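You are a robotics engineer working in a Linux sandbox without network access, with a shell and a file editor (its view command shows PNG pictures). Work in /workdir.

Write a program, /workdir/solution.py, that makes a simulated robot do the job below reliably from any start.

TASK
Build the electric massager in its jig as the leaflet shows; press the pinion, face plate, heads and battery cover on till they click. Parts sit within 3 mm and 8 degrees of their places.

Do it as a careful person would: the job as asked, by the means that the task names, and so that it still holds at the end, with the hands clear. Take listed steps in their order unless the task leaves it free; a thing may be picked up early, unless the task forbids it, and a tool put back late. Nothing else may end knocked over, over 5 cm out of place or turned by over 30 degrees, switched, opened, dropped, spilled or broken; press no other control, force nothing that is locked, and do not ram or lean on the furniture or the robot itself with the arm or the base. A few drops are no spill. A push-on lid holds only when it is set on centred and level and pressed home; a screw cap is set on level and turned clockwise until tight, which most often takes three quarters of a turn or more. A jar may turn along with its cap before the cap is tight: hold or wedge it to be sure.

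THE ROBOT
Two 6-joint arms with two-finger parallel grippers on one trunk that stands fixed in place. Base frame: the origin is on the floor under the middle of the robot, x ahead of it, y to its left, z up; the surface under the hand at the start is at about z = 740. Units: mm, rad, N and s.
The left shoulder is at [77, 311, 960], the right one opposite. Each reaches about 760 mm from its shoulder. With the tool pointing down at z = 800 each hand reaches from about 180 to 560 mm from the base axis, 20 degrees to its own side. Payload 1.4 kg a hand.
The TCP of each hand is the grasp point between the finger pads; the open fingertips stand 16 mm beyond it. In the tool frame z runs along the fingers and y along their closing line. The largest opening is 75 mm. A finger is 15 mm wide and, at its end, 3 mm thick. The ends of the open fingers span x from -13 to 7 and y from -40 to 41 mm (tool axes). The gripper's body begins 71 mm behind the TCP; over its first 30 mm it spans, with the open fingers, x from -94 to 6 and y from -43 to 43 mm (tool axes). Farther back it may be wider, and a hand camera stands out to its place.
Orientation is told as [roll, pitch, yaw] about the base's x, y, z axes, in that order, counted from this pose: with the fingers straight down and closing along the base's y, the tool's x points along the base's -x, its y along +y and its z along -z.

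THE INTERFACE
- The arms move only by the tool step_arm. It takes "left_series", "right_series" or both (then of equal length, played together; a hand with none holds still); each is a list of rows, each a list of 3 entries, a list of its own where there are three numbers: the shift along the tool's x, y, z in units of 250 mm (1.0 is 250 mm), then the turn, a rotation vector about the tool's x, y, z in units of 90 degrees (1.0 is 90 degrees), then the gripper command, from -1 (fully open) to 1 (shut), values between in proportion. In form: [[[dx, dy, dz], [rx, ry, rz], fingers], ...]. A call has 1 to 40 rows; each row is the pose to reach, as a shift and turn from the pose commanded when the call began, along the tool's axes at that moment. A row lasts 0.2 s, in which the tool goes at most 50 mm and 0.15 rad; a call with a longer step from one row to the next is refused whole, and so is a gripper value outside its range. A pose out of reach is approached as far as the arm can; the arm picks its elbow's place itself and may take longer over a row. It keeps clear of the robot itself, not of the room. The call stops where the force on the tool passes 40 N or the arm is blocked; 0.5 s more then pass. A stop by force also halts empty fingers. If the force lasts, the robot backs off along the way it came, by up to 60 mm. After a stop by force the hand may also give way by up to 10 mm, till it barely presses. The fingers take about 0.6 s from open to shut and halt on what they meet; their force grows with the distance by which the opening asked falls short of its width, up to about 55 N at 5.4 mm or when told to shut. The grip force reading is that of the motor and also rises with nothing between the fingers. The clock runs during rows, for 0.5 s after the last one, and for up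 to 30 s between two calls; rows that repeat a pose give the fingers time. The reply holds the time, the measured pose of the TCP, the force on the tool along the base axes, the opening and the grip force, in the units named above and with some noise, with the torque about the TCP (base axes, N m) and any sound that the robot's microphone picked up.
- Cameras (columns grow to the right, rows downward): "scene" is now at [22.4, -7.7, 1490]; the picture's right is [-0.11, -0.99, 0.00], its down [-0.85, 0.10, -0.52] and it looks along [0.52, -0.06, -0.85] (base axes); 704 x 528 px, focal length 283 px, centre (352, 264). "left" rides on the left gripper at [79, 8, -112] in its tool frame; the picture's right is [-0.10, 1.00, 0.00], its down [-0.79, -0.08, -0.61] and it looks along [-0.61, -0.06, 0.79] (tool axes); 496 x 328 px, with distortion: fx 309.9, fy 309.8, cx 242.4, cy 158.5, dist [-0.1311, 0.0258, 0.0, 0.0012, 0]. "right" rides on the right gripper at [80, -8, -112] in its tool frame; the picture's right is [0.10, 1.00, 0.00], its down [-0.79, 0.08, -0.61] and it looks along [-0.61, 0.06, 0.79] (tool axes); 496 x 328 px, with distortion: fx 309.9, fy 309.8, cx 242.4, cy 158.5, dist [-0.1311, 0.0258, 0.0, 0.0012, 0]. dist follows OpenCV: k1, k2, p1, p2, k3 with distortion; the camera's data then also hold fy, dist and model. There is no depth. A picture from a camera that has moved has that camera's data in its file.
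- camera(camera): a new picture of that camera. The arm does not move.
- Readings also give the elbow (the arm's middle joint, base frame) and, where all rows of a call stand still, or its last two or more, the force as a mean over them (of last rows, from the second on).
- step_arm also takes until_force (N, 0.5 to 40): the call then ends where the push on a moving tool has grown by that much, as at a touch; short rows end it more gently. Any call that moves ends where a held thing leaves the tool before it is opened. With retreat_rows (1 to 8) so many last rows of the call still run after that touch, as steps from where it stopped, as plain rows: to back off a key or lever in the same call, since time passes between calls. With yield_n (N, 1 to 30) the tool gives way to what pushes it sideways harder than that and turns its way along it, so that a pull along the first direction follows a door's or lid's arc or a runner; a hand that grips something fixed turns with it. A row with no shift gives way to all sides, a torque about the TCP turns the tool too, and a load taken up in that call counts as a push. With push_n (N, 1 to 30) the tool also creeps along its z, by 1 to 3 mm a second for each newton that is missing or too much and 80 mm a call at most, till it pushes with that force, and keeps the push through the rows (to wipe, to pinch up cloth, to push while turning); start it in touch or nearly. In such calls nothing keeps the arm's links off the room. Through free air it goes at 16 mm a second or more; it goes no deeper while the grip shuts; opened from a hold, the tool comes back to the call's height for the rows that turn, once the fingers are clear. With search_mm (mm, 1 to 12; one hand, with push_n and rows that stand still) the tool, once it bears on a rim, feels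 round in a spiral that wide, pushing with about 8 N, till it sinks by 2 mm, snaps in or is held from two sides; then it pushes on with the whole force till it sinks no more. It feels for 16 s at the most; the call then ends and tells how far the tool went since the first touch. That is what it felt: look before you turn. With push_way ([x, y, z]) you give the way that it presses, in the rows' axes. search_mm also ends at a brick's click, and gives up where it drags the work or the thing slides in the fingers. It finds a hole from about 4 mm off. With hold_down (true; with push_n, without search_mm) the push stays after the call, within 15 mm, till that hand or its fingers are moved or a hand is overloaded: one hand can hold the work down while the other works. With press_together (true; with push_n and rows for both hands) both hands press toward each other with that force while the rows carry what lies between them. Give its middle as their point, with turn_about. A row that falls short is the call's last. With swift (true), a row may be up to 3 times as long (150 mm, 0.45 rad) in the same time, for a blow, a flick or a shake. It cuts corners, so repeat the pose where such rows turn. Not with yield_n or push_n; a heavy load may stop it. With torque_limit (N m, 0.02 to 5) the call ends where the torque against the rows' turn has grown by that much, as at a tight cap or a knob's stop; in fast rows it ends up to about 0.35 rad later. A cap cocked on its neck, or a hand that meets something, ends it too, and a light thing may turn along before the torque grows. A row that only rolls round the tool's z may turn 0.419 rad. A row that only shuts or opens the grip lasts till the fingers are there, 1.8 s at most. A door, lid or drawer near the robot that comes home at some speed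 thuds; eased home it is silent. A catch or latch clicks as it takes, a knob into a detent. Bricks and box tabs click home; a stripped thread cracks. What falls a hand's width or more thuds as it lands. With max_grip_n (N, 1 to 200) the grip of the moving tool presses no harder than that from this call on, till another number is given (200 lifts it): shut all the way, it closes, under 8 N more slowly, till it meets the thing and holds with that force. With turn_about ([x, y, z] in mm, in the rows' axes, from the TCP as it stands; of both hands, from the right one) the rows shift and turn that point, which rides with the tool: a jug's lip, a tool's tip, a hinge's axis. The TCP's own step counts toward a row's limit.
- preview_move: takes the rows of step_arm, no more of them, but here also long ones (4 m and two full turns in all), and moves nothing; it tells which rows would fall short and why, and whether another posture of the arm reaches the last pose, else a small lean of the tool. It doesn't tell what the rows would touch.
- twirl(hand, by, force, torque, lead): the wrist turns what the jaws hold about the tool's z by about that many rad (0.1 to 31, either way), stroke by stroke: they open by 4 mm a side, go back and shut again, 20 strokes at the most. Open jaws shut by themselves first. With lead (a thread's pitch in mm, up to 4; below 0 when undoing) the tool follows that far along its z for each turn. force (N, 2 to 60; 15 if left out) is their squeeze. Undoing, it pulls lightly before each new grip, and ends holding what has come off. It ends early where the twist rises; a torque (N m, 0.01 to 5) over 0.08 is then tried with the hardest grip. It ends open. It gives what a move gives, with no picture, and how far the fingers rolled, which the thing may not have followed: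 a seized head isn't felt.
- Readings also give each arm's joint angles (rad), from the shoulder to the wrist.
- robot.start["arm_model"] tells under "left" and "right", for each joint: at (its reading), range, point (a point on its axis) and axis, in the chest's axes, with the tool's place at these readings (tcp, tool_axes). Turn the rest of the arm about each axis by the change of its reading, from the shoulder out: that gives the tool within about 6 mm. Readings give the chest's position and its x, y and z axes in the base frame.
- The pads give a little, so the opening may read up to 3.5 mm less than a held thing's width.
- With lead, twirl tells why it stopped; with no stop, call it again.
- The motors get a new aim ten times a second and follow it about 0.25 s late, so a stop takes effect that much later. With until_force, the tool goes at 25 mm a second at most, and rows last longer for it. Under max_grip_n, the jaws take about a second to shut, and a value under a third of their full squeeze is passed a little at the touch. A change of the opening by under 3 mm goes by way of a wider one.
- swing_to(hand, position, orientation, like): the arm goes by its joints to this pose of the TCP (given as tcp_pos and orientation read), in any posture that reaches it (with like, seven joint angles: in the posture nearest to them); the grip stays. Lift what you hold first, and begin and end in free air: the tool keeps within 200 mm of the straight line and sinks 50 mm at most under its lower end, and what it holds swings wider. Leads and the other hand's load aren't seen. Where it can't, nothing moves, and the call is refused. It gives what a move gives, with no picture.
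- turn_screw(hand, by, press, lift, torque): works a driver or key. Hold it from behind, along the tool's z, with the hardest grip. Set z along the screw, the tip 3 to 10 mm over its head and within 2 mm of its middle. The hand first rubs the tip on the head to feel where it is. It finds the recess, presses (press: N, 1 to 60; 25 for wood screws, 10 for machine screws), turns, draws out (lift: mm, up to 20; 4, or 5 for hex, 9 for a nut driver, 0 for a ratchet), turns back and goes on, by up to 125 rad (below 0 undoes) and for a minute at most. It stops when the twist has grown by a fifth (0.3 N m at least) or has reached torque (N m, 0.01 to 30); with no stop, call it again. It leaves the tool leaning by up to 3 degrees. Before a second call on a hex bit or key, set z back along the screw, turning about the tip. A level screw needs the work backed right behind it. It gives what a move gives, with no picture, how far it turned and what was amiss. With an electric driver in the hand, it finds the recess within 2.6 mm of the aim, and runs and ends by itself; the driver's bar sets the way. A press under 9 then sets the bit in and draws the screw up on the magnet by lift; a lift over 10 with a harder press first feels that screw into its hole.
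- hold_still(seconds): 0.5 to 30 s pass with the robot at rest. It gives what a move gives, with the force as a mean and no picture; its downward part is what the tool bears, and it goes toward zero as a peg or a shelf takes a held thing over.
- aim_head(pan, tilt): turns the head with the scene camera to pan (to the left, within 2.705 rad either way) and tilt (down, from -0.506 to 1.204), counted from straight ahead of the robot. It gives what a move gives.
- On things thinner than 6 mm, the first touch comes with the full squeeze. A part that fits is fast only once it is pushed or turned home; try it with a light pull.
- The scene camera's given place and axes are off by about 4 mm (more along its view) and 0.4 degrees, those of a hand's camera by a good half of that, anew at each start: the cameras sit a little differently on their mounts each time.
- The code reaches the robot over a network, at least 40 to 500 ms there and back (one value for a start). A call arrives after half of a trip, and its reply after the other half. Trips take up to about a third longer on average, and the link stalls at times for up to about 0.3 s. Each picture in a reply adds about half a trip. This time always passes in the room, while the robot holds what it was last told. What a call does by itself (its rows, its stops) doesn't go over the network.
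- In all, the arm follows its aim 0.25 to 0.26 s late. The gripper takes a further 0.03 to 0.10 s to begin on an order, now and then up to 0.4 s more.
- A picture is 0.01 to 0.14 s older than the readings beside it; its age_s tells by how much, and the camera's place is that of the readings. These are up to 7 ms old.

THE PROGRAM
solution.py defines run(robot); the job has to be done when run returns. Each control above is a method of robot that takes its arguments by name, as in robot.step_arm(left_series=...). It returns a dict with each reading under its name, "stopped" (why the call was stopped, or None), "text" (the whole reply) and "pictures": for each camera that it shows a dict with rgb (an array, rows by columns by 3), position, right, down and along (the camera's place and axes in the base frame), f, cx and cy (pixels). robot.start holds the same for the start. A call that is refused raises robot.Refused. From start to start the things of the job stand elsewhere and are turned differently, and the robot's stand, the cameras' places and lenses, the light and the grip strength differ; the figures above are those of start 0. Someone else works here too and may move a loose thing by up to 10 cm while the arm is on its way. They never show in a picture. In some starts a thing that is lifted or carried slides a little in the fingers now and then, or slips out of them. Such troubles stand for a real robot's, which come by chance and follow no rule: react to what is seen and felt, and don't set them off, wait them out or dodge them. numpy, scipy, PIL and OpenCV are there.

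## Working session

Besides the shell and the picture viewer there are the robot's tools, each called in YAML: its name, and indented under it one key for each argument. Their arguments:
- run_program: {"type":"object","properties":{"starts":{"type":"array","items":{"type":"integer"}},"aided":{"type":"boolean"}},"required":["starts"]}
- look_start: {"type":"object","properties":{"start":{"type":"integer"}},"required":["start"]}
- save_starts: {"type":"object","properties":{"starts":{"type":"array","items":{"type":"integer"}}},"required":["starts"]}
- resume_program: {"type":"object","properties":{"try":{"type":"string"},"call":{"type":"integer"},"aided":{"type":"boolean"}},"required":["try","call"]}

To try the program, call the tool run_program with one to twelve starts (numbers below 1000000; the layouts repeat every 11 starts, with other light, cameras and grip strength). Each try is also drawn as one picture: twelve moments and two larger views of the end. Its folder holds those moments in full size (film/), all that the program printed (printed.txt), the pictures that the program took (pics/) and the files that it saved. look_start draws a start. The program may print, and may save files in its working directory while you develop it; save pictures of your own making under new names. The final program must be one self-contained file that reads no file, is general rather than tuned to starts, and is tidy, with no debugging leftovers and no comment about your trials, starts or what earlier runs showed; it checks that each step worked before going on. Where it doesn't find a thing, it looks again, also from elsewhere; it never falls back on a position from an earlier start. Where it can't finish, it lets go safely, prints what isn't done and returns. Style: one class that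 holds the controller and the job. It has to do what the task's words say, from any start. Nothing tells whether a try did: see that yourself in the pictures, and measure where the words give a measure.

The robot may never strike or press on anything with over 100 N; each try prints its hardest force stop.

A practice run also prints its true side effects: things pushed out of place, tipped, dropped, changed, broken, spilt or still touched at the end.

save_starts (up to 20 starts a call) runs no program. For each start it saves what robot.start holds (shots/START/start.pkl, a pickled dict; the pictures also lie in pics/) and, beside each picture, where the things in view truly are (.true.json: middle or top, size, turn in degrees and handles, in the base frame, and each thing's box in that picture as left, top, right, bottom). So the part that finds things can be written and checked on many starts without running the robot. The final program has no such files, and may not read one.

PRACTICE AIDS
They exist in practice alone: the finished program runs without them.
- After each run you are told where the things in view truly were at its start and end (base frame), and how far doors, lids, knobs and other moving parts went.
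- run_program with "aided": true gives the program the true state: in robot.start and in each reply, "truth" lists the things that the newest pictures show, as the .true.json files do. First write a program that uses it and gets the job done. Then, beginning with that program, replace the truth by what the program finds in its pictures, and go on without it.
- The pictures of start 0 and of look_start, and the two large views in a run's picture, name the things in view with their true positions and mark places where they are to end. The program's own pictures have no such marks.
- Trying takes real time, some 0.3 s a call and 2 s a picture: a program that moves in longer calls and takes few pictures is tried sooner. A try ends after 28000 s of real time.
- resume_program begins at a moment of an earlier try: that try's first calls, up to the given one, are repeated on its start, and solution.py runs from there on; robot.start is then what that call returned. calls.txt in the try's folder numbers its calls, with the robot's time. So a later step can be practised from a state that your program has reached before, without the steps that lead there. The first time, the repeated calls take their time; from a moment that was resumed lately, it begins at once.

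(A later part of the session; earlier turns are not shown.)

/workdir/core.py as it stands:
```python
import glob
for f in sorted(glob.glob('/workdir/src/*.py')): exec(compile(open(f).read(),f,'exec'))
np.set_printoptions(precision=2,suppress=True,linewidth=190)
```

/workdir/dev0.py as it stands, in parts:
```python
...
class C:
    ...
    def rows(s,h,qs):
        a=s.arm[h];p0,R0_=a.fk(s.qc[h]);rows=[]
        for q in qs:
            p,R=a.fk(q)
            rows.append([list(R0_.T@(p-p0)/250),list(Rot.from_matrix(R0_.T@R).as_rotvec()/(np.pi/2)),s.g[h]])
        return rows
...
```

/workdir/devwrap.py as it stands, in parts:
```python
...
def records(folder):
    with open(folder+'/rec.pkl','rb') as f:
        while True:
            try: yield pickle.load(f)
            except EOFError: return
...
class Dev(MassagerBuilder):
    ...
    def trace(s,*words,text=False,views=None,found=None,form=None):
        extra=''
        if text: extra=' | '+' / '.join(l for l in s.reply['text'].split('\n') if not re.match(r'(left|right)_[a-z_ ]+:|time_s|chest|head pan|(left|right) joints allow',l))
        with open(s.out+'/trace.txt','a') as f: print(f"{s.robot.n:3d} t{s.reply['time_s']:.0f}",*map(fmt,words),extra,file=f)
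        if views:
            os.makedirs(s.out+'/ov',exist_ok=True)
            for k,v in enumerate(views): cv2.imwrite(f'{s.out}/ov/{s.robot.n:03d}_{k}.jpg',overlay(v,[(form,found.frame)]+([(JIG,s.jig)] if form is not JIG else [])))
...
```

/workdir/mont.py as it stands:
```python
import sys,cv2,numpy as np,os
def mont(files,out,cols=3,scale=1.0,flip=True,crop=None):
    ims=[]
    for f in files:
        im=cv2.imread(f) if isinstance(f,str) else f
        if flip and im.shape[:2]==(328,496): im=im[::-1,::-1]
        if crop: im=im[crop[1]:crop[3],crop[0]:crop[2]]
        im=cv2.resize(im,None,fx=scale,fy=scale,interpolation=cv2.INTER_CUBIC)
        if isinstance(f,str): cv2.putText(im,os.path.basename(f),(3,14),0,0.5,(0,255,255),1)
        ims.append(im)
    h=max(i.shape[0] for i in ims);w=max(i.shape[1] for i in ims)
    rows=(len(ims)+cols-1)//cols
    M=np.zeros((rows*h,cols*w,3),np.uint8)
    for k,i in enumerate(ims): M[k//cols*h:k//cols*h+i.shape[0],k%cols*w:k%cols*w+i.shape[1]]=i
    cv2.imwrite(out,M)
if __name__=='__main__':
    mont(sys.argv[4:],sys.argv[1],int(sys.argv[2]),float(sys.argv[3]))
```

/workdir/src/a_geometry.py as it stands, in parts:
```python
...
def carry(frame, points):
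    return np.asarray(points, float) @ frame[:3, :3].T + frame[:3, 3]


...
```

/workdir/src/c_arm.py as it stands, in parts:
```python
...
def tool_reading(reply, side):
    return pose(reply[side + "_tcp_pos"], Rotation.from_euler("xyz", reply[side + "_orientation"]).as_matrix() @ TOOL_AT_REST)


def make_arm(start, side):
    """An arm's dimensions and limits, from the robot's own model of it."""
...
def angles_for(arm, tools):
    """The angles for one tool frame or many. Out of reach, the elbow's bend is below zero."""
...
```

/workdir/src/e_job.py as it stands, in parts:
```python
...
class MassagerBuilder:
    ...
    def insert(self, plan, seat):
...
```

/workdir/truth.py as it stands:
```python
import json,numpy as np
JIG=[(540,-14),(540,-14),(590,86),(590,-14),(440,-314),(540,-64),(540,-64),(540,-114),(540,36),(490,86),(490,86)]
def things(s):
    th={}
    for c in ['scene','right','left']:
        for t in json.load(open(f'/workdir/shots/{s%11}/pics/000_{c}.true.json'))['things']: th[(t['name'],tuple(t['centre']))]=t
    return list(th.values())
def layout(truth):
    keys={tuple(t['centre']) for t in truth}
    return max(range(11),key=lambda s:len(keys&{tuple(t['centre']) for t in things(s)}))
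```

View /workdir/v/m.png

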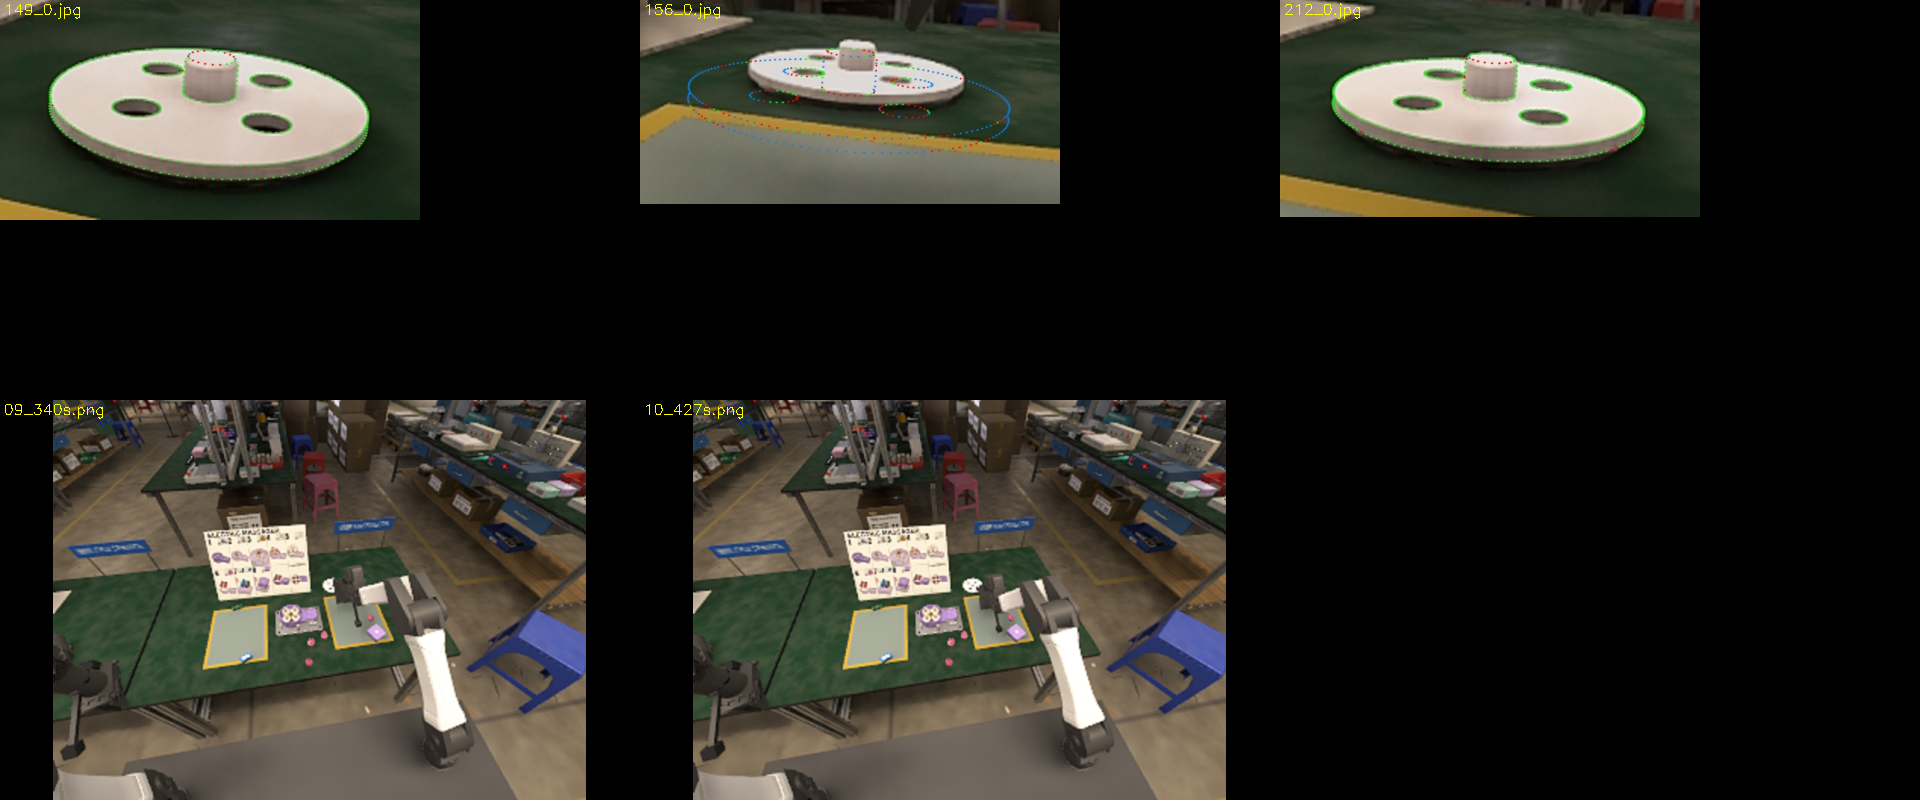

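```bash
cd /workdir && grep -h "INCOMPLETE" runs/0*/trace.txt | cut -c1-330; cat > an11.py <<'E'
from devwrap import *
import glob
for d in sorted(glob.glob('runs/011_*')):
    arms=None;rows=[]
    for n,(name,kw,r) in enumerate(records(d)):
        if name=='start': arms={s:make_arm(r,s) for s in('left','right')};continue
        if name!='step_arm': continue
        side='left' if 'left_series' in kw else 'right'
        T=tool_reading(r,side);a=arms[side];ang=angles_for(a,T)
        cam=carry(T,[80,0,-112])
        rec=(n,side,(T[:3,3]-a.base).round(),np.hypot(*(cam-a.base)[:2]).round(),(cam-a.base).round(),ang.round(2))
        if "robot's body" in r['text']: print(d[-2:],'BODY',*rec)
        else: rows.append(rec)
    rows.sort(key=lambda x:x[3]);print(d[-2:],'nearest ok',*rows[0])
print(arms['left'].base,arms['left'].lengths,arms['left'].limits)
E
python3 an11.py
```

```text
208 t455 INCOMPLETE stopped in row 10 (right hand): the force on the tool passed its limit at 40 N (the readings are from after the stop); the commanded pose is now the measured one 0.00  | stops so far: 1, the hardest at 40 N / stopped in row 10 (right hand): the force on the tool passed its limit at 40 N (the readings are from
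 17 t47 INCOMPLETE None 74.9  | right hand out of reach, approached as far as the arm can: row 8 (row 8: the arm would meet the robot's body; short by 7.0 mm and 0.035 rad)
 93 t193 INCOMPLETE None 23.8  | left hand out of reach, approached as far as the arm can: row 2 (row 2: the arm would meet the robot's body; short by 5.0 mm and 0.0 rad)
 95 t194 INCOMPLETE None 23.8  | left hand out of reach, approached as far as the arm can: row 2 (row 2: the arm would meet the robot's body; short by 8.0 mm and 0.017 rad)
 97 t196 INCOMPLETE None 23.8  | left hand out of reach, approached as far as the arm can: row 2 (row 2: the arm would meet the robot's body; short by 8.0 mm and 0.017 rad)
 99 t197 INCOMPLETE None 23.8  | left hand out of reach, approached as far as the arm can: row 2 (row 2: the arm would meet the robot's body; short by 9.0 mm and 0.017 rad)
12 nearest ok 335 right [225.   2. -24.] 139.0 [129. -53.  58.] [ 0.02 -0.3   2.01  1.14 -0.11 -0.53]
13 nearest ok 53 right [214. -93. -69.] 147.0 [135. -58.  39.] [-0.41  0.03  1.9   1.15 -0.    0.01]
14 nearest ok 33 right [188. 137. -68.] 167.0 [106. 130.  42.] [ 0.53  0.02  1.92  1.16 -0.02  0.49]
15 BODY 17 right [220. -20. -34.] 92.0 [ 91. -13.  15.] [-0.09 -0.59  2.28  0.87 -0.01 -0.04]
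15 nearest ok 1 left [215. 150. -51.] 169.0 [119. 120.  43.] [ 0.6  -0.02  1.87  1.09  0.06  0.29]
16 nearest ok 318 left [214. -91. -66.] 153.0 [144. -54.  46.] [-0.41  0.08  1.85  1.22  0.01  0.06]
17 nearest ok 120 right [ 212. -154.  -46.] 163.0 [ 115. -116.   44.] [-0.62 -0.06  1.89  1.08 -0.05 -0.25]
18 nearest ok 33 right [224.  48. -70.] 150.0 [147.  31.  42.] [ 0.18  0.08  1.87  1.2  -0.04  0.02]
19 nearest ok 33 right [162. 171. -28.] 157.0 [ 57. 146.  57.] [ 0.84 -0.2   1.94  1.17  0.17  0.56]
20 BODY 93 left [ 231. -124. -154.] 200.0 [ 115. -164.  -91.] [-0.61  0.07  2.29  0.49 -0.39 -0.89]
20 BODY 95 left [ 230. -124. -154.] 200.0 [ 115. -164.  -91.] [-0.61  0.07  2.29  0.49 -0.39 -0.89]
20 BODY 97 left [ 230. -124. -154.] 200.0 [ 114. -164.  -91.] [-0.61  0.07  2.29  0.49 -0.39 -0.89]
20 BODY 99 left [ 230. -124. -154.] 200.0 [ 115. -164.  -91.] [-0.61  0.07  2.29  0.49 -0.38 -0.89]
20 nearest ok 206 left [227. -48. -24.] 123.0 [120. -27.  60.] [-0.23 -0.25  1.97  1.13 -0.04 -0.  ]
21 nearest ok 33 right [161. 164. -30.] 151.0 [ 62. 138.  62.] [ 0.77 -0.18  1.93  1.2   0.1   0.51]
22 nearest ok 456 right [210. -90. -75.] 145.0 [132. -59.  34.] [-0.41  0.05  1.92  1.14 -0.01 -0.01]
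[ 60.  300.2 960.1] [263.98 252.27  73.99] [[-3.02  2.58]
 [-1.54  2.06]
 [-0.21  2.81]
 [-1.3   1.78]
 [-1.54  1.54]
 [-2.06  2.06]]
```

```bash
cd /workdir && sed -n 1,200p runs/011_start20/trace.txt | cut -c1-170 | awk 'NR>=4 && NR<=95'
```

```text
 44 t96 PLAN motor True left 24 25.0 [1.0 1.0] [15.0 2.7] 2.6 [483.0 294.0] [492.0 114.2] 
 47 t105 sight 0.57 150 [2.5 0.89 0.23 0.15 0.18 0.02] 
 49 t108 sight 0.73 150 [0.31 0.35 -0.21 0.12 0.25 0.03] 
 49 t108 grasp miss [0.71 1.1 0.29 0.07 0.02 0.28] 
 50 t109 gripped 22.3 57.8 
 52 t117 held 0.76 0.75 0.75 [0.00 0.09 0.01 0.23 0.00 0.43] [0.08 0.03 0.17 0.31 -0.47 -0.43] 
 52 t117 align [0.48 1.0 38.2 0.74 -0.30 0.00] 
 54 t120 held 0.76 0.77 0.77 [0.11 0.28 0.08 0.34 -0.21 0.12] [0.11 0.36 0.35 0.41 -0.45 -0.12] 
 54 t120 align [-0.90 -0.82 23.4 0.14 0.23 -0.00] 
 55 t124 lowered [-0.44 0.16 15.0 0.14 0.12 0.10] [1.1 0.00 1.0]  
 56 t126 home [-0.77 -0.82 -0.59 0.14 0.12 0.10] [-2.0 1.4 3.9]  
 60 t130 rests at [-0.32 -0.44 -0.49 0.58 -0.20 -0.01] 0.76 
 60 t130 PLAN pinion True left 12 25.0 [1.0 1.0] [8.9 6.0] 3.0 [408.0 198.0] [492.0 114.2] 
 62 t134 sight 0.67 89 [2.5 -2.0 -1.0 0.03 -0.00 10.5] 
 64 t137 sight 0.60 90 [0.11 -1.3 -0.30 0.04 0.00 -0.84] 
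 64 t137 grasp miss [0.33 -1.5 -0.24 0.14 -0.21 -0.05] 
 65 t139 gripped 10.1 57.7 
 67 t144 held 0.81 0.75 0.72 [-0.12 0.16 0.12 -0.20 0.18 -1.1] [-0.09 0.11 0.20 -0.04 0.02 1.1] 
 67 t144 align [1.7 0.91 28.5 0.03 -0.39 -0.00] 
 69 t146 held 0.77 0.76 0.76 [0.01 0.07 0.06 -0.00 0.02 0.08] [-0.18 0.03 0.12 0.00 0.01 -0.08] 
 69 t146 align [1.3 0.17 13.2 0.20 -0.17 -0.00] 
 70 t150 lowered [-0.18 -1.4 5.2 -0.08 -0.10 0.03] [0.20 0.10 0.70]  
 71 t152 home [-0.02 -1.8 -1.4 -0.17 -0.01 0.01] [1.0 0.40 5.6] snap 
 75 t156 rests at [-0.37 -1.1 -1.4 0.07 -0.23 1.3] 0.81 
 75 t156 PLAN gear True left 12 25.0 [1.0 1.0] [15.0 6.0] 3.0 [557.0 368.0] [510.1 132.2] 
 77 t162 sight 0.75 150 [4.1 1.7 -1.5 0.25 -0.09 5.5] 
 79 t166 sight 0.69 136 [0.34 -2.5 0.65 0.08 0.10 -0.46] 
 79 t166 grasp miss [1.2 -1.5 0.34 0.07 -0.32 0.40] 
 80 t167 gripped 10.7 58.4 
 82 t174 held 0.77 0.75 0.74 [-0.09 -0.59 0.40 -0.31 -0.05 -0.42] [-0.02 -0.71 0.26 0.05 0.16 0.42] 
 82 t174 align [-0.05 -1.3 33.4 -0.07 -0.00 -0.00] 
 84 t176 held 0.71 0.81 0.79 [-0.26 -0.69 0.49 -0.38 0.24 -0.11] [0.00 -0.74 0.26 -0.09 0.10 0.10] 
 84 t176 align [0.34 -1.2 18.5 -0.46 -0.36 0.00] 
 85 t181 lowered [0.56 -0.78 13.9 -0.01 0.01 -0.03] [1.0 -0.60 5.9]  
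 86 t183 home [2.1 0.98 12.9 0.41 -0.80 -0.20] [1.3 -2.5 9.9]  
 90 t187 rests at [3.8 -3.3 -3.1 -0.10 0.27 8.4] 0.25 
 90 t187 PLAN gear True left 12 25.0 [1.0 1.0] [15.0 6.0] 3.0 [295.0 185.0] [510.0 96.2] 
 92 t191 sight 0.87 148 [3.6 0.90 -0.89 0.03 0.19 5.3] 
 93 t193 INCOMPLETE None 23.8  | left hand out of reach, approached as far as the arm can: row 2 (row 2: the arm would meet the robot's body; short by 5.0 mm and 0.0 rad)
 94 t193 sight 0.87 147 [0.48 -0.10 -0.73 -0.00 0.09 -0.11] 
 94 t193 grasp miss [5.2 1.8 -34.5 0.28 -0.37 -0.25] 
 95 t194 INCOMPLETE None 23.8  | left hand out of reach, approached as far as the arm can: row 2 (row 2: the arm would meet the robot's body; short by 8.0 mm and 0.017 ra
 96 t194 sight 0.87 147 [-0.02 -0.07 0.03 0.03 0.04 -0.04] 
 96 t194 grasp miss [5.2 1.7 -34.4 0.27 -0.38 -0.25] 
 97 t196 INCOMPLETE None 23.8  | left hand out of reach, approached as far as the arm can: row 2 (row 2: the arm would meet the robot's body; short by 8.0 mm and 0.017 ra
 98 t196 sight 0.88 147 [0.02 0.10 -0.02 0.05 -0.00 0.03] 
 98 t196 grasp miss [5.4 1.7 -34.4 0.26 -0.39 -0.25] 
 99 t197 INCOMPLETE None 23.8  | left hand out of reach, approached as far as the arm can: row 2 (row 2: the arm would meet the robot's body; short by 9.0 mm and 0.017 ra
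100 t197 sight 0.87 147 [0.08 -0.05 0.05 0.02 0.02 0.05] 
100 t197 grasp miss [5.5 1.6 -34.3 0.26 -0.40 -0.25] 
101 t198 gripped 0.00 44.3 
101 t198 SETBACK the gear isn't gripped well 
104 t203 PLAN gear True left 12 25.0 [1.0 1.0] [13.8 6.0] 3.0 [299.1 185.8] [510.0 96.2] 
106 t208 sight 0.90 150 [-2.8 -3.1 0.51 0.05 0.02 0.00] 
108 t212 sight 0.83 130 [-0.02 -0.83 0.34 0.01 -0.10 -0.09] 
108 t212 grasp miss [2.3 -1.6 4.3 -0.31 -0.39 -0.08] 
110 t215 sight 0.86 137 [-0.02 0.16 -0.20 0.01 -0.00 0.07] 
110 t215 grasp miss [0.98 0.29 -0.00 -0.10 -0.42 0.20] 
111 t217 gripped 10.7 57.9 
113 t221 held 0.70 0.76 0.76 [-0.09 -0.00 -0.06 0.19 0.08 -0.38] [-0.25 -0.00 0.31 0.06 -0.06 0.38] 
113 t221 align [-0.10 -2.7 39.8 0.10 -0.63 -0.00] 
115 t224 held 0.78 0.79 0.79 [0.02 0.14 0.10 0.06 -0.01 -0.02] [-0.28 0.04 0.41 0.01 -0.02 0.02] 
115 t224 align [-0.39 -0.63 20.9 -0.10 -0.03 -0.00] 
116 t228 lowered [1.2 -2.3 20.2 -0.39 -0.50 -0.17] [0.50 0.10 5.8]  
117 t229 urged [1.7 -2.1 19.8 -0.27 -0.52 -0.17] [1.2 -0.50 8.7]  
118 t229 held 0.77 0.78 0.77 [-0.01 0.07 0.04 0.14 -0.00 -0.05] [-0.30 -0.03 0.32 0.10 -0.02 0.06] 
118 t229 depth shift 6.2 
118 t229 align [1.2 -3.8 18.9 -0.28 -0.62 0.00] 
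119 t233 lowered [2.1 -3.1 19.4 -0.43 -0.70 -0.23] [2.8 0.20 6.5]  
120 t234 urged [2.7 -3.4 19.0 -0.46 -0.85 -0.16] [1.1 -0.80 7.6]  
121 t234 held 0.79 0.82 0.80 [-0.02 0.01 -0.03 0.20 -0.01 0.04] [-0.24 0.03 0.36 0.11 -0.06 -0.04] 
121 t234 depth shift 6.2 
121 t234 align [2.4 -4.1 18.9 -0.40 -0.91 -0.00] 
122 t239 lowered [1.9 -1.9 19.3 -0.24 -0.68 -0.11] [0.90 0.00 4.7]  
123 t240 urged [2.4 -2.4 18.8 -0.26 -0.78 0.05] [2.6 0.30 8.9]  
124 t240 held 0.79 0.84 0.83 [0.02 0.11 0.03 0.21 -0.10 0.03] [-0.27 0.03 0.37 0.04 -0.03 -0.02] 
124 t240 depth shift 6.1 
124 t240 align [2.1 -1.6 18.8 -0.38 -0.69 0.00] 
125 t244 lowered [0.79 -0.49 18.8 0.08 -0.51 0.16] [2.9 -0.40 8.0]  
126 t246 urged [1.1 -0.39 18.5 0.09 -0.51 0.27] [2.1 -0.30 8.4]  
127 t246 held 0.81 0.82 0.83 [0.00 0.05 0.02 0.08 -0.10 -0.02] [-0.26 0.10 0.41 0.07 -0.01 0.02] 
127 t246 depth shift 6.0 
127 t246 align [1.6 0.50 18.8 0.18 -0.48 0.00] 
128 t250 lowered [1.4 0.04 18.8 -0.10 -0.42 0.07] [-0.40 0.10 7.9]  
129 t251 urged [1.2 -0.74 19.1 -0.26 -0.65 0.01] [2.1 0.50 8.7]  
130 t251 held 0.80 0.84 0.84 [-0.07 -0.10 -0.14 0.22 0.03 -0.16] [-0.27 0.08 0.39 0.18 0.00 0.16] 
130 t251 depth shift 6.1 
130 t251 align [1.3 -0.45 18.8 -0.14 -0.67 0.00] 
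131 t256 lowered [0.71 -0.24 19.2 -0.11 -0.47 -0.20] [2.1 0.50 7.3]  
132 t257 urged [1.1 -0.56 18.8 -0.16 -0.77 0.04] [3.4 0.00 8.3]  
133 t257 held 0.79 0.82 0.82 [-0.07 -0.12 -0.14 0.14 0.06 -0.12] [-0.27 0.06 0.37 0.16 -0.00 0.12] 
133 t257 depth shift 6.1 
```

```bash
cd /workdir && for s in 16 17; do grep -A16 -m1 "PLAN pinion" runs/011_start$s/trace.txt | cut -c1-150; done; echo; grep -B3 -A6 -m1 "SETBACK" runs/011_start19/trace.txt | cut -c1-150; echo; grep -A24 -m1 "PLAN switch" runs/011_start21/trace.txt | cut -c1-150; grep -h "gripped " runs/011*/trace.txt | awk '{printf "%s ", $4}'
```

```text
 57 t120 PLAN pinion True left 12 35.0 [1.0 1.0] [8.9 6.0] 2.8 [529.0 293.0] [542.3 -36.1] 
 60 t131 sight 0.65 89 [2.5 -3.2 -0.79 0.02 0.00 9.0] 
 62 t134 sight 0.65 89 [0.44 -2.6 -1.4 0.07 0.00 -0.10] 
 62 t134 grasp miss [0.66 -1.3 -1.8 0.04 -0.17 0.08] 
 64 t137 sight 0.63 89 [0.18 -0.39 0.08 0.05 -0.01 0.06] 
 64 t137 grasp miss [-0.07 0.77 1.1 0.04 -0.21 -0.25] 
 65 t138 gripped 14.8 55.8 
 65 t138 SETBACK the pinion isn't gripped well 
 68 t143 PLAN pinion True left 12 35.0 [1.0 1.0] [6.8 6.0] 2.8 [532.1 286.8] [542.3 -36.1] 
 70 t145 sight 0.73 88 [0.06 -0.15 -1.1 -0.01 -0.00 0.23] 
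 72 t148 sight 0.60 89 [0.04 0.20 0.83 0.03 -0.02 0.11] 
 72 t148 grasp miss [0.42 1.9 2.0 0.11 -0.23 0.27] 
 74 t151 sight 0.64 87 [-0.11 -0.17 -0.14 0.04 -0.02 0.73] 
 74 t151 grasp miss [0.57 1.7 1.0 0.06 -0.33 0.08] 
 75 t153 gripped 15.1 56.4 
 75 t153 SETBACK the pinion isn't gripped well 
 78 t156 PLAN pinion True left 12 35.0 [1.0 1.0] [6.4 6.0] 2.8 [532.1 286.7] [542.3 -36.1] 
 54 t113 PLAN pinion True left 12 35.0 [0.95 1.0] [8.9 6.0] 2.8 [672.0 178.0] [542.0 -35.6] 
 56 t117 sight 0.61 89 [5.1 2.8 0.77 0.04 0.03 9.6] 
 58 t120 sight 0.47 88 [1.4 -3.5 -1.1 0.03 0.01 0.07] 
 58 t120 grasp miss [0.36 -2.8 -2.9 -0.03 0.40 -0.03] 
 60 t124 sight 0.50 89 [0.03 -0.21 0.03 0.04 -0.02 -0.19] 
 60 t124 grasp miss [0.04 -0.96 -1.3 0.14 -0.17 0.21] 
 62 t126 sight 0.43 90 [0.42 -0.10 -0.09 0.04 -0.03 -0.11] 
 62 t126 grasp miss [0.56 0.23 0.98 0.17 -0.03 0.08] 
 63 t128 gripped 0.00 35.2 
 63 t128 SETBACK the pinion isn't gripped well 
 66 t132 PLAN pinion True left 12 35.0 [0.81 1.0] [8.6 6.0] 2.7 [678.9 177.1] [542.0 -35.6] 
 68 t134 sight 0.14 44 [-7.4 -2.9 -12.4 -0.00 -0.03 15.3] 
 68 t134 SETBACK the pinion isn't where it was 
 73 t142 PLAN pinion True left 12 30.0 [1.0 1.0] [8.9 6.0] 2.9 [648.0 183.0] [542.0 -35.6] 
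 75 t145 sight 0.68 90 [4.1 -0.41 -0.30 0.02 0.00 9.5] 
 77 t148 sight 0.54 90 [1.5 -0.25 -0.56 0.03 0.03 0.12] 
 77 t148 grasp miss [2.0 0.25 0.57 -0.08 -0.12 0.06] 

110 t220 rests at [1.3 -1.2 -0.92 0.14 0.18 15.8] 0.80 
110 t220 PLAN gear True left 12 25.0 [1.0 1.0] [15.0 6.0] 3.0 [367.0 283.0] [523.2 81.6] 
112 t224 sight 0.05 149 [0.56 -3.7 -0.54 0.00 -0.00 3.7] 
112 t224 SETBACK the gear isn't where it was 
115 t229 PLAN gear True left 12 44.0 [0.82 1.0] [6.4 6.0] 2.3 [652.0 97.0] [523.2 81.6] 
117 t234 sight 0.85 149 [4.5 -3.9 -0.89 -0.01 0.17 5.4] 
119 t238 sight 0.71 142 [1.7 0.01 -0.33 0.03 -0.02 16.6] 
119 t238 grasp miss [2.9 -0.38 1.4 -0.13 -0.51 0.09] 
121 t241 sight 0.73 148 [0.04 0.59 -0.12 0.04 -0.02 16.3] 
121 t241 grasp miss [-0.03 2.1 -1.4 0.15 0.05 0.35] 

251 t531 PLAN switch True left 16 25.0 [1.0 1.0] [8.9 3.0] 2.7 [404.0 394.0] [491.4 24.6] 
254 t542 sight 0.73 135 [0.54 -2.3 -0.14 0.12 -0.10 0.49] 
256 t546 sight 0.60 132 [0.48 -1.2 -0.75 0.02 0.12 0.01] 
256 t546 grasp miss [1.00 -0.56 0.21 -0.10 0.09 -0.07] 
257 t548 gripped 14.8 54.2 
259 t554 held 0.74 0.51 0.51 [-0.44 0.06 0.78 -0.02 -0.87 0.01] [0.70 -0.21 0.93 0.04 0.25 0.05] 
259 t554 align [2.3 -0.32 24.0 -0.34 -0.01 0.11] 
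261 t557 held 0.70 0.51 0.52 [0.16 -0.04 -0.13 0.01 0.13 0.04] [0.69 -0.28 0.92 -0.00 0.36 0.17] 
261 t557 align [0.42 -0.30 9.6 -0.38 -0.03 0.03] 
262 t561 lowered [-0.22 -0.32 2.0 0.03 0.16 -0.18] [0.30 0.20 2.0]  
263 t562 home [1.4 -1.3 1.9 -0.21 -0.20 -0.12] [-1.8 0.10 4.0]  
267 t567 rests at [2.0 1.3 1.1 -0.44 0.96 1.1] 0.48 
267 t567 PLAN battery True left 42 30.0 [1.0 1.0] [3.9 5.5] 2.9 [583.0 141.0] [491.5 47.7] 
269 t571 sight 0.68 59 [1.2 0.85 2.2 0.03 0.05 -0.40] 
271 t574 sight 0.00 0 [0.00 0.00 0.00 0.00 0.00 0.00] 
271 t574 SETBACK the battery isn't where it was 
276 t584 PLAN battery True left 42 30.0 [1.0 1.0] [3.9 5.5] 2.9 [583.0 141.0] [491.5 47.7] 
278 t587 sight 0.69 57 [1.1 1.1 2.1 0.04 0.05 -0.18] 
280 t591 sight 0.00 0 [0.00 0.00 0.00 0.00 0.00 0.00] 
280 t591 SETBACK the battery isn't where it was 
285 t600 PLAN battery True left 42 30.0 [1.0 1.0] [3.9 5.5] 2.9 [583.0 141.0] [491.5 47.7] 
287 t603 sight 0.72 55 [1.1 1.2 2.4 0.03 0.04 0.29] 
289 t607 sight 0.00 0 [0.00 0.00 0.00 0.00 0.00 0.00] 
289 t607 SETBACK the battery isn't where it was 
294 t616 PLAN battery True left 42 30.0 [1.0 1.0] [3.9 5.5] 2.9 [583.0 141.0] [491.5 47.7] 
22.4 9.9 10.7 10.9 10.7 10.9 14.3 24.7 24.7 24.7 24.7 22.3 10.4 10.5 10.7 10.9 10.4 10.9 14.3 14.5 24.7 24.5 24.5 24.8 40.8 14.6 16.8 16.8 52.9 22.4 10.1 10.5 10.5 10.8 10.5 22.4 14.8 the 15.1 the 10.4 10.9 10.7 10.7 10.9 14.3 24.7 24.7 24.7 24.7 22.3 0.00 the 15.6 the 10.8 10.6 10.8 10.8 10.8 14.5 24.8 24.6 24.6 24.6 40.7 22.6 10.6 10.9 10.6 10.6 10.9 14.2 24.5 24.5 25.0 24.5 14.7 40.6 55.0 22.4 10.4 10.8 10.9 10.7 10.7 14.4 24.6 24.5 24.8 24.5 24.8 14.7 16.8 55.0 22.3 10.1 10.7 0.00 the 10.7 10.7 10.7 22.4 10.1 10.8 10.7 10.8 10.9 14.4 24.6 24.8 24.7 24.8 14.8 22.3 10.8 10.4 10.4 10.8 10.4 14.4 24.8 24.5 24.8 24.5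 24.5 14.8 16.6 55.1 
```

```bash
cd /workdir && cat > an12.py <<'E'
import sys,re,glob
out={}
for d in sorted(glob.glob(sys.argv[1])):
    cur=None
    for l in open(d+'/trace.txt'):
        w=l.replace('[',' ').replace(']',' ').split()
        if w[2]=='PLAN':
            cur=[d[-2:]+':'];out.setdefault(w[3]+(w[4] if w[4]=='cover' else ''),[]).append(cur)
        elif w[2] in('lowered','urged','home','pushed'):
            cur.append(f"{w[2][0]}{float(w[5]):.1f}/{float(w[11]):.0f}{'*' if 'snap' in l else ''}")
        elif w[2]=='rests': cur.append(f"R({float(w[4]):.0f},{float(w[5]):.0f},{float(w[6]):.1f})m{w[10][1:]}")
for k,v in out.items():
    print('==',k);print(' | '.join(' '.join(c[:9]+(['..']+c[-3:] if len(c)>12 else c[9:])) for c in v if len(c)>1))
E
python3 an12.py 'runs/011_*'; python3 - <<'E'
import sys;sys.path.insert(0,'/workdir')
from devwrap import *
seen={}
for n,(name,kw,r) in enumerate(records('/workdir/runs/011_start19')):
    if n in (0,34,36,38,40,42,44,112,115,117) or (name=='camera' and n<112):
        for t in r.get('truth',[]):
            if t['name']=='nylon gear' and t['centre'][2]<760: seen.setdefault(tuple(t['centre']),[]).append(n)
print({k:(v[0],v[-1]) for k,v in seen.items()})
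E
```

```text
== motor
12: l14.6/1 h-0.2/2 R(0,0,0.1)m.56 | 13: l13.6/1 h-0.8/2 R(1,-0,-0.2)m.65 | 14: l14.4/-1 h0.4/4 R(1,-1,-0.5)m.58 | 16: l13.7/0 h-0.4/3 R(1,0,-0.2)m.73 | 17: l13.1/1 h-0.3/3 R(1,-0,-0.4)m.51 | 18: l13.4/0 h-0.2/4 R(1,-1,-0.4)m.60 | 19: l15.4/1 h-0.4/3 R(1,-1,-0.6)m.59 | 20: l15.0/1 h-0.6/4 R(-0,-0,-0.5)m.76 | 21: l12.9/0 h0.3/4 R(0,-1,-0.8)m.76 | 22: l21.7/8 u13.8/1 h1.0/4 R(1,-0,-0.4)m.60
== pinion
12: l1.2/-0 h-0.2/2 p-1.8/3* R(1,1,-0.3)m.55 | 13: l4.9/1 h-0.3/2 p-1.7/6* R(1,-0,-0.3)m.57 | 14: l6.1/3 h-2.0/4* R(1,-0,-0.6)m.52 | 16: l6.7/1 u4.7/1 h-2.3/3* R(1,-0,-0.6)m.52 | 17: l4.4/1 h-1.7/3 p-3.4/6* R(0,-0,-0.3)m.52 | 18: l1.9/0 h-1.4/2 p-2.9/4* R(1,-1,-0.4)m.60 | 19: l1.4/2 h0.2/2 p-0.9/5* R(1,-0,-0.5)m.58 | 20: l5.2/1 h-1.4/6* R(-0,-1,-1.4)m.81 | 21: l6.7/6 u6.5/6 l8.2/4 u7.9/8 l8.6/2 u-0.1/0* R(0,0,-0.9)m.60 | 22: l6.1/3 h-1.8/2 p-3.2/5* R(1,-1,-0.5)m.56
== gear
12: l12.1/2 h-0.9/4 R(1,-0,-0.8)m.78 | 12: l11.9/2 h-2.0/3 R(1,1,-1.2)m.83 | 12: l11.0/1 h-2.0/3 R(0,-0,-0.5)m.71 | 12: l11.0/0 h-0.5/4 R(1,-0,-0.5)m.82 | 13: l12.2/2 h-1.5/4 R(2,-0,-1.2)m.86 | 13: l10.7/1 h-1.1/3 R(2,-1,-1.0)m.81 | 13: l10.3/1 h-1.4/3 R(2,-0,-1.1)m.74 | 13: l12.8/1 h-1.5/5 R(2,-0,-1.3)m.76 | 14: l11.4/1 h-1.5/2 R(1,-1,-0.9)m.85 | 14: l12.9/1 h-0.9/3 R(1,1,-1.0)m.85 | 14: l12.6/1 h-1.3/4 R(1,-1,-1.0)m.84 | 14: l14.2/2 u9.5/1 h-1.6/3 R(1,-1,-0.6)m.76 | 16: l10.2/1 h-0.9/3 R(1,1,-0.8)m.82 | 16: l13.4/2 h-1.0/4 R(1,-1,-0.5)m.81 | 16: l10.6/2 h-1.3/3 R(1,-1,-0.3)m.72 | 16: l11.0/1 h-1.1/4 R(1,-1,-0.2)m.80 | 17: l10.8/1 h-1.6/4 R(2,1,-1.0)m.80 | 17: l11.9/1 h-1.4/4 R(1,-1,-0.7)m.78 | 17: l9.5/1 h-1.2/3 R(1,-1,-0.9)m.67 | 17: l9.3/1 h-0.4/4 R(1,-1,-0.4)m.82 | 18: l10.7/0 h-1.6/3 R(1,1,-0.7)m.78 | 18: l11.8/1 h-2.1/3 R(2,1,-1.2)m.81 | 18: l9.0/-0 h-1.2/2 R(1,-1,-0.8)m.81 | 18: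 l12.1/2 h-1.3/2 R(1,-2,-1.3)m.83 | 19: l8.5/1 h-1.4/2 R(1,-1,-1.2)m.84 | 19: l10.1/1 h-0.7/3 R(1,-1,-0.9)m.80 | 19: l8.6/1 h-0.8/3 R(1,-1,-0.4)m.83 | 19: l10.3/2 h-1.3/4 R(1,-0,-0.5)m.72 | 20: l13.9/6 h12.9/10 R(4,-3,-3.1)m.25 | 20: l20.2/6 u19.8/9 l19.4/6 u19.0/8 l19.3/5 u18.8/9 l18.8/8 u18.5/8 .. u18.8/8 l19.0/7 u18.8/9 | 20: l20.3/6 u20.0/8 l19.4/7 u19.2/6 l18.9/4 u17.4/6 l11.7/2 h8.7/10 R(1,-2,2.5)m.77 | 20: l9.7/1 h-2.1/4 R(-1,-1,-1.3)m.87 | 21: l9.8/0 h-1.7/3 R(2,-1,-1.5)m.79 | 21: l9.7/0 h-2.0/4 R(2,-0,-1.4)m.82 | 21: l14.6/5 u14.3/6 l11.2/2 h-0.4/6 R(1,1,-1.7)m.81 | 21: l10.5/1 h-1.0/5 R(2,-0,-1.0)m.80 | 22: l12.3/2 h-2.0/3 R(1,-1,-1.3)m.82 | 22: l11.1/1 h-1.1/4 R(2,-1,-1.2)m.78 | 22: l10.3/1 h-1.4/4 R(1,-0,-0.3)m.72 | 22: l10.6/0 h-0.8/4 R(1,-1,-0.6)m.71
== face
12: l6.0/0 h0.9/4 p-0.3/7* R(0,-0,-0.0)m.84 | 13: l6.3/1 h1.1/3 p0.3/8* R(-0,0,0.1)m.83 | 16: l6.1/0 h0.6/3 p-0.6/7* R(0,-0,-0.0)m.80 | 17: l7.4/0 h0.5/4* R(0,-0,0.0)m.81 | 18: l5.7/1 h0.5/4* R(-0,-0,0.1)m.81 | 19: l6.2/1 h1.6/3 p-0.2/5* R(-0,-0,-0.0)m.82 | 21: l6.7/0 h0.7/4* R(0,-0,-0.1)m.84 | 22: l6.2/0 h0.7/2* R(-0,-0,0.0)m.83
== head
12: l4.3/5 h1.8/6 p-1.6/8* | 12: l5.9/2 u5.4/2 l7.8/2 u6.9/6 l7.4/3 u6.8/4 l8.0/4 u8.2/5 .. u7.9/5 l5.9/3 u5.4/4 | 12: l24.1/11 u23.9/12 l23.3/12 u22.9/13 l22.8/9 u22.6/10 l23.2/12 u23.0/13 .. u23.1/13 l23.0/12 u22.8/12 | 13: l5.6/4 h3.2/6 p2.3/7 p-0.4/10* R(-0,0,0.2)m.75 | 13: l6.1/3 u4.6/6 h2.9/6 p1.7/8 p-1.2/9* R(-0,0,0.3)m.74 | 13: l5.3/3 h3.9/6 p2.2/8 p-1.0/12* R(0,-0,0.1)m.71 | 13: l6.0/2 u4.5/4 h2.8/6 p1.7/8 p-1.8/9* R(-0,1,0.1)m.62 | 16: l5.5/1 h4.0/5 p2.0/7 p-1.3/8* | 16: l5.1/3 h3.8/6 p2.4/8 p-1.2/9* R(0,0,-0.2)m.68 | 16: l5.7/2 u4.5/4 h2.6/7 p-0.2/8* R(0,0,-0.1)m.69 | 16: l5.8/3 u5.2/6 l7.0/4 u5.9/6 l9.2/6 u9.0/7 l6.7/3 u5.8/5 .. u9.1/6 l6.3/4 u5.7/4 | 17: l4.9/4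 h1.9/7 p-0.5/7* R(0,0,1.1)m.72 | 17: l4.9/3 h2.9/6 p-1.0/7* R(-0,0,0.5)m.69 | 17: l5.2/3 h2.7/5 p-1.1/7* R(0,0,0.3)m.66 | 17: l6.1/3 u4.6/5 h2.6/7 p-1.4/8* R(0,0,0.0)m.58 | 18: l5.3/3 h3.2/6 p-1.1/7* R(0,0,0.3)m.76 | 18: l5.8/2 u4.7/3 h2.9/6 p1.3/9 p-1.6/12* R(-0,0,0.3)m.72 | 18: l5.2/2 h2.5/5 p-0.4/7* R(-0,0,1.2)m.67 | 18: l5.1/4 h2.8/7 p-0.1/8* R(0,-0,0.6)m.68 | 19: l5.2/2 h3.6/6 p2.6/6 p-0.8/9* R(0,-0,-0.4)m.65 | 19: l5.0/2 h3.9/6 p2.8/7 p-0.4/7* R(-0,0,0.6)m.72 | 19: l6.7/2 u5.3/2 l8.0/3 u7.9/3 l5.9/3 u5.0/5 h3.4/6 p2.7/8 p-0.8/10* R(0,-0,-0.2)m.63 | 19: l5.4/4 h3.8/5 p1.8/9 p-1.3/10* R(0,-0,0.2)m.71 | 21: l4.8/4 h2.8/6 p0.5/6* R(0,-1,1.5)m.73 | 21: l5.5/3 h2.5/8 p-0.3/8* R(0,0,0.5)m.73 | 21: l6.1/4 u5.0/4 h1.1/8* R(-0,-0,1.5)m.69 | 21: l4.6/4 h3.6/5 p0.9/7 p-1.2/9* R(0,0,0.2)m.54 | 22: l5.5/3 h2.7/6 p-0.6/6* R(0,0,0.3)m.77 | 22: l6.1/2 u5.3/3 l8.7/4 u8.4/4 l7.5/2 u6.1/3 l8.7/5 u8.5/4 .. u8.3/5 l7.5/3 u7.5/6 | 22: l4.4/3 h2.9/7 p-0.0/6* R(-0,0,0.5)m.73 | 22: l5.9/2 u5.4/4 l8.6/6 u8.5/5 l6.8/2 u5.2/4 l8.5/3 u8.0/6 .. h3.2/6 p0.3/8* R(0,-0,0.4)m.68 | 22: l5.5/2 h3.7/6 p1.9/8 p-1.7/11* R(-0,1,0.2)m.64
== switch
13: l3.9/3 u4.1/3 l4.9/3 u4.9/3 l4.6/2 u4.6/3 l5.2/2 u5.0/3 .. u0.1/3 h-0.1/4 R(0,0,0.9)m.61 | 17: l3.8/4 u3.5/5 l4.7/4 u4.4/3 l4.6/4 u0.6/3 h0.2/7 R(0,2,-0.3)m.73 | 18: l1.2/1 h-0.6/4 R(-0,-0,1.2)m.64 | 19: l4.3/2 u4.0/2 l4.3/1 u4.5/2 l3.7/2 u0.2/3 h0.1/4 R(-0,0,0.8)m.65 | 21: l2.0/2 h1.9/4 R(2,1,1.1)m.48 | 22: l2.8/1 h2.8/2 R(0,-4,3.5)m.43
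== battery
13: l2.1/1 h-0.6/4 R(2,-0,-0.8)m.81 | 18: l0.1/1 h-0.1/4 R(0,0,-0.1)m.80 | 19: l3.2/2 u2.6/2 l0.2/1 h0.3/2 R(2,-0,-0.7)m.84 | 22: l2.8/3 h-0.9/4 R(2,-0,-0.6)m.84
== batterycover
13: l4.7/3 u4.6/3 l4.2/3 u0.6/3* R(-1,-0,0.5)m.83 | 18: l1.5/2 h0.4/6* R(-0,0,1.0)m.84 | 19: l21.0/8 u20.3/9 l6.4/2 u6.1/4 l5.9/5 u5.7/6 l1.8/3 h0.5/5* R(-0,0,1.5)m.92 | 22: l23.8/13 u23.5/14 l16.9/10 u16.7/11 l16.8/11 u17.4/9 l13.8/9 u13.4/11 .. u13.4/10 l14.0/9 u13.6/9
{(367.0, 283.0, 753.0): (0, 110), (459.0, 206.0, 753.0): (0, 82), (454.0, 116.0, 753.0): (0, 97), (652.0, 97.0, 753.0): (0, 117), (453.0, 117.0, 753.0): (99, 99), (339.0, 217.0, 753.0): (112, 112), (329.0, 193.0, 753.0): (115, 117)}
```

```bash
cd /workdir && for s in 13 18 19 22; do grep -A30 "PLAN battery cover" runs/011_start$s/trace.txt | grep -E "held" | head -3 | cut -c1-40 | tr '\n' ' '; echo; done; for s in 12 13 16 17 18 19 21 22; do grep -A8 "PLAN head" runs/011_start$s/trace.txt | grep held | awk '{printf "%s ", $4}'; echo; done; grep -E "held|rests" runs/011_start22/trace.txt | tail -28 | cut -c1-30 | tr '\n' ' '
```

```text
396 t873 held 0.49 0.59 0.60 [0.27 0.02  398 t877 held 0.67 0.61 0.62 [0.60 -0.09 400 t881 held 0.70 0.62 0.61 [0.18 -0.05 
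279 t526 held 0.55 0.77 0.77 [0.00 -0.01 281 t529 held 0.68 0.69 0.69 [0.02 0.05  
326 t655 held 0.49 0.78 0.78 [-0.04 -0.9 328 t658 held 0.70 0.75 0.76 [-0.00 -0.4 331 t664 held 0.52 0.77 0.77 [-0.06 -1.5 
372 t680 held 0.42 0.79 0.79 [0.02 -0.18 374 t682 held 0.38 0.77 0.76 [0.09 -0.14 376 t685 held 0.36 0.78 0.78 [0.09 -0.22 
0.76 0.74 0.76 0.72 0.72 
0.80 0.72 0.82 0.73 0.70 0.73 
0.82 0.71 0.78 0.72 0.75 0.70 0.76 
0.82 0.74 0.75 0.68 
0.80 0.75 0.73 0.74 0.71 0.75 0.76 
0.78 0.76 0.70 0.72 0.73 
0.77 0.76 0.75 0.76 0.66 0.66 
0.79 0.78 0.69 0.74 0.75 0.71 0.72 
290 t525 held 0.68 0.61 0.62 [ 293 t530 held 0.69 0.61 0.60 [ 296 t536 held 0.68 0.62 0.62 [ 304 t549 rests at [0.11 -0.11  313 t565 held 0.71 0.62 0.61 [ 315 t568 held 0.72 0.64 0.64 [ 323 t581 rests at [-0.32 0.55  335 t608 held 0.67 0.57 0.57 [ 337 t611 held 0.58 0.56 0.49 [ 339 t614 held 0.56 0.62 0.56 [ 345 t624 rests at [0.09 -4.0 3 352 t639 held 0.60 0.65 0.65 [ 354 t642 held 0.59 0.68 0.67 [ 360 t651 rests at [1.6 -0.39 - 372 t680 held 0.42 0.79 0.79 [ 374 t682 held 0.38 0.77 0.76 [ 376 t685 held 0.36 0.78 0.78 [ 378 t688 held 0.36 0.77 0.76 [ 381 t693 held 0.29 0.78 0.78 [ 384 t698 held 0.41 0.81 0.81 [ 387 t704 held 0.50 0.81 0.82 [ 390 t709 held 0.45 0.78 0.79 [ 393 t714 held 0.49 0.78 0.79 [ 396 t719 held 0.44 0.78 0.78 [ 399 t725 held 0.51 0.78 0.78 [ 402 t730 held 0.45 0.79 0.79 [ 405 t736 held 0.49 0.79 0.79 [ 408 t741 held 0.50 0.79 0.79 [ 
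```

```bash
cd /workdir && python3 mont.py v/m.png 3 1.4 runs/011_start22/ov/{372,374,384,337,345}_0.jpg runs/011_start13/ov/398_0.jpg
```

```text
(no output)
```

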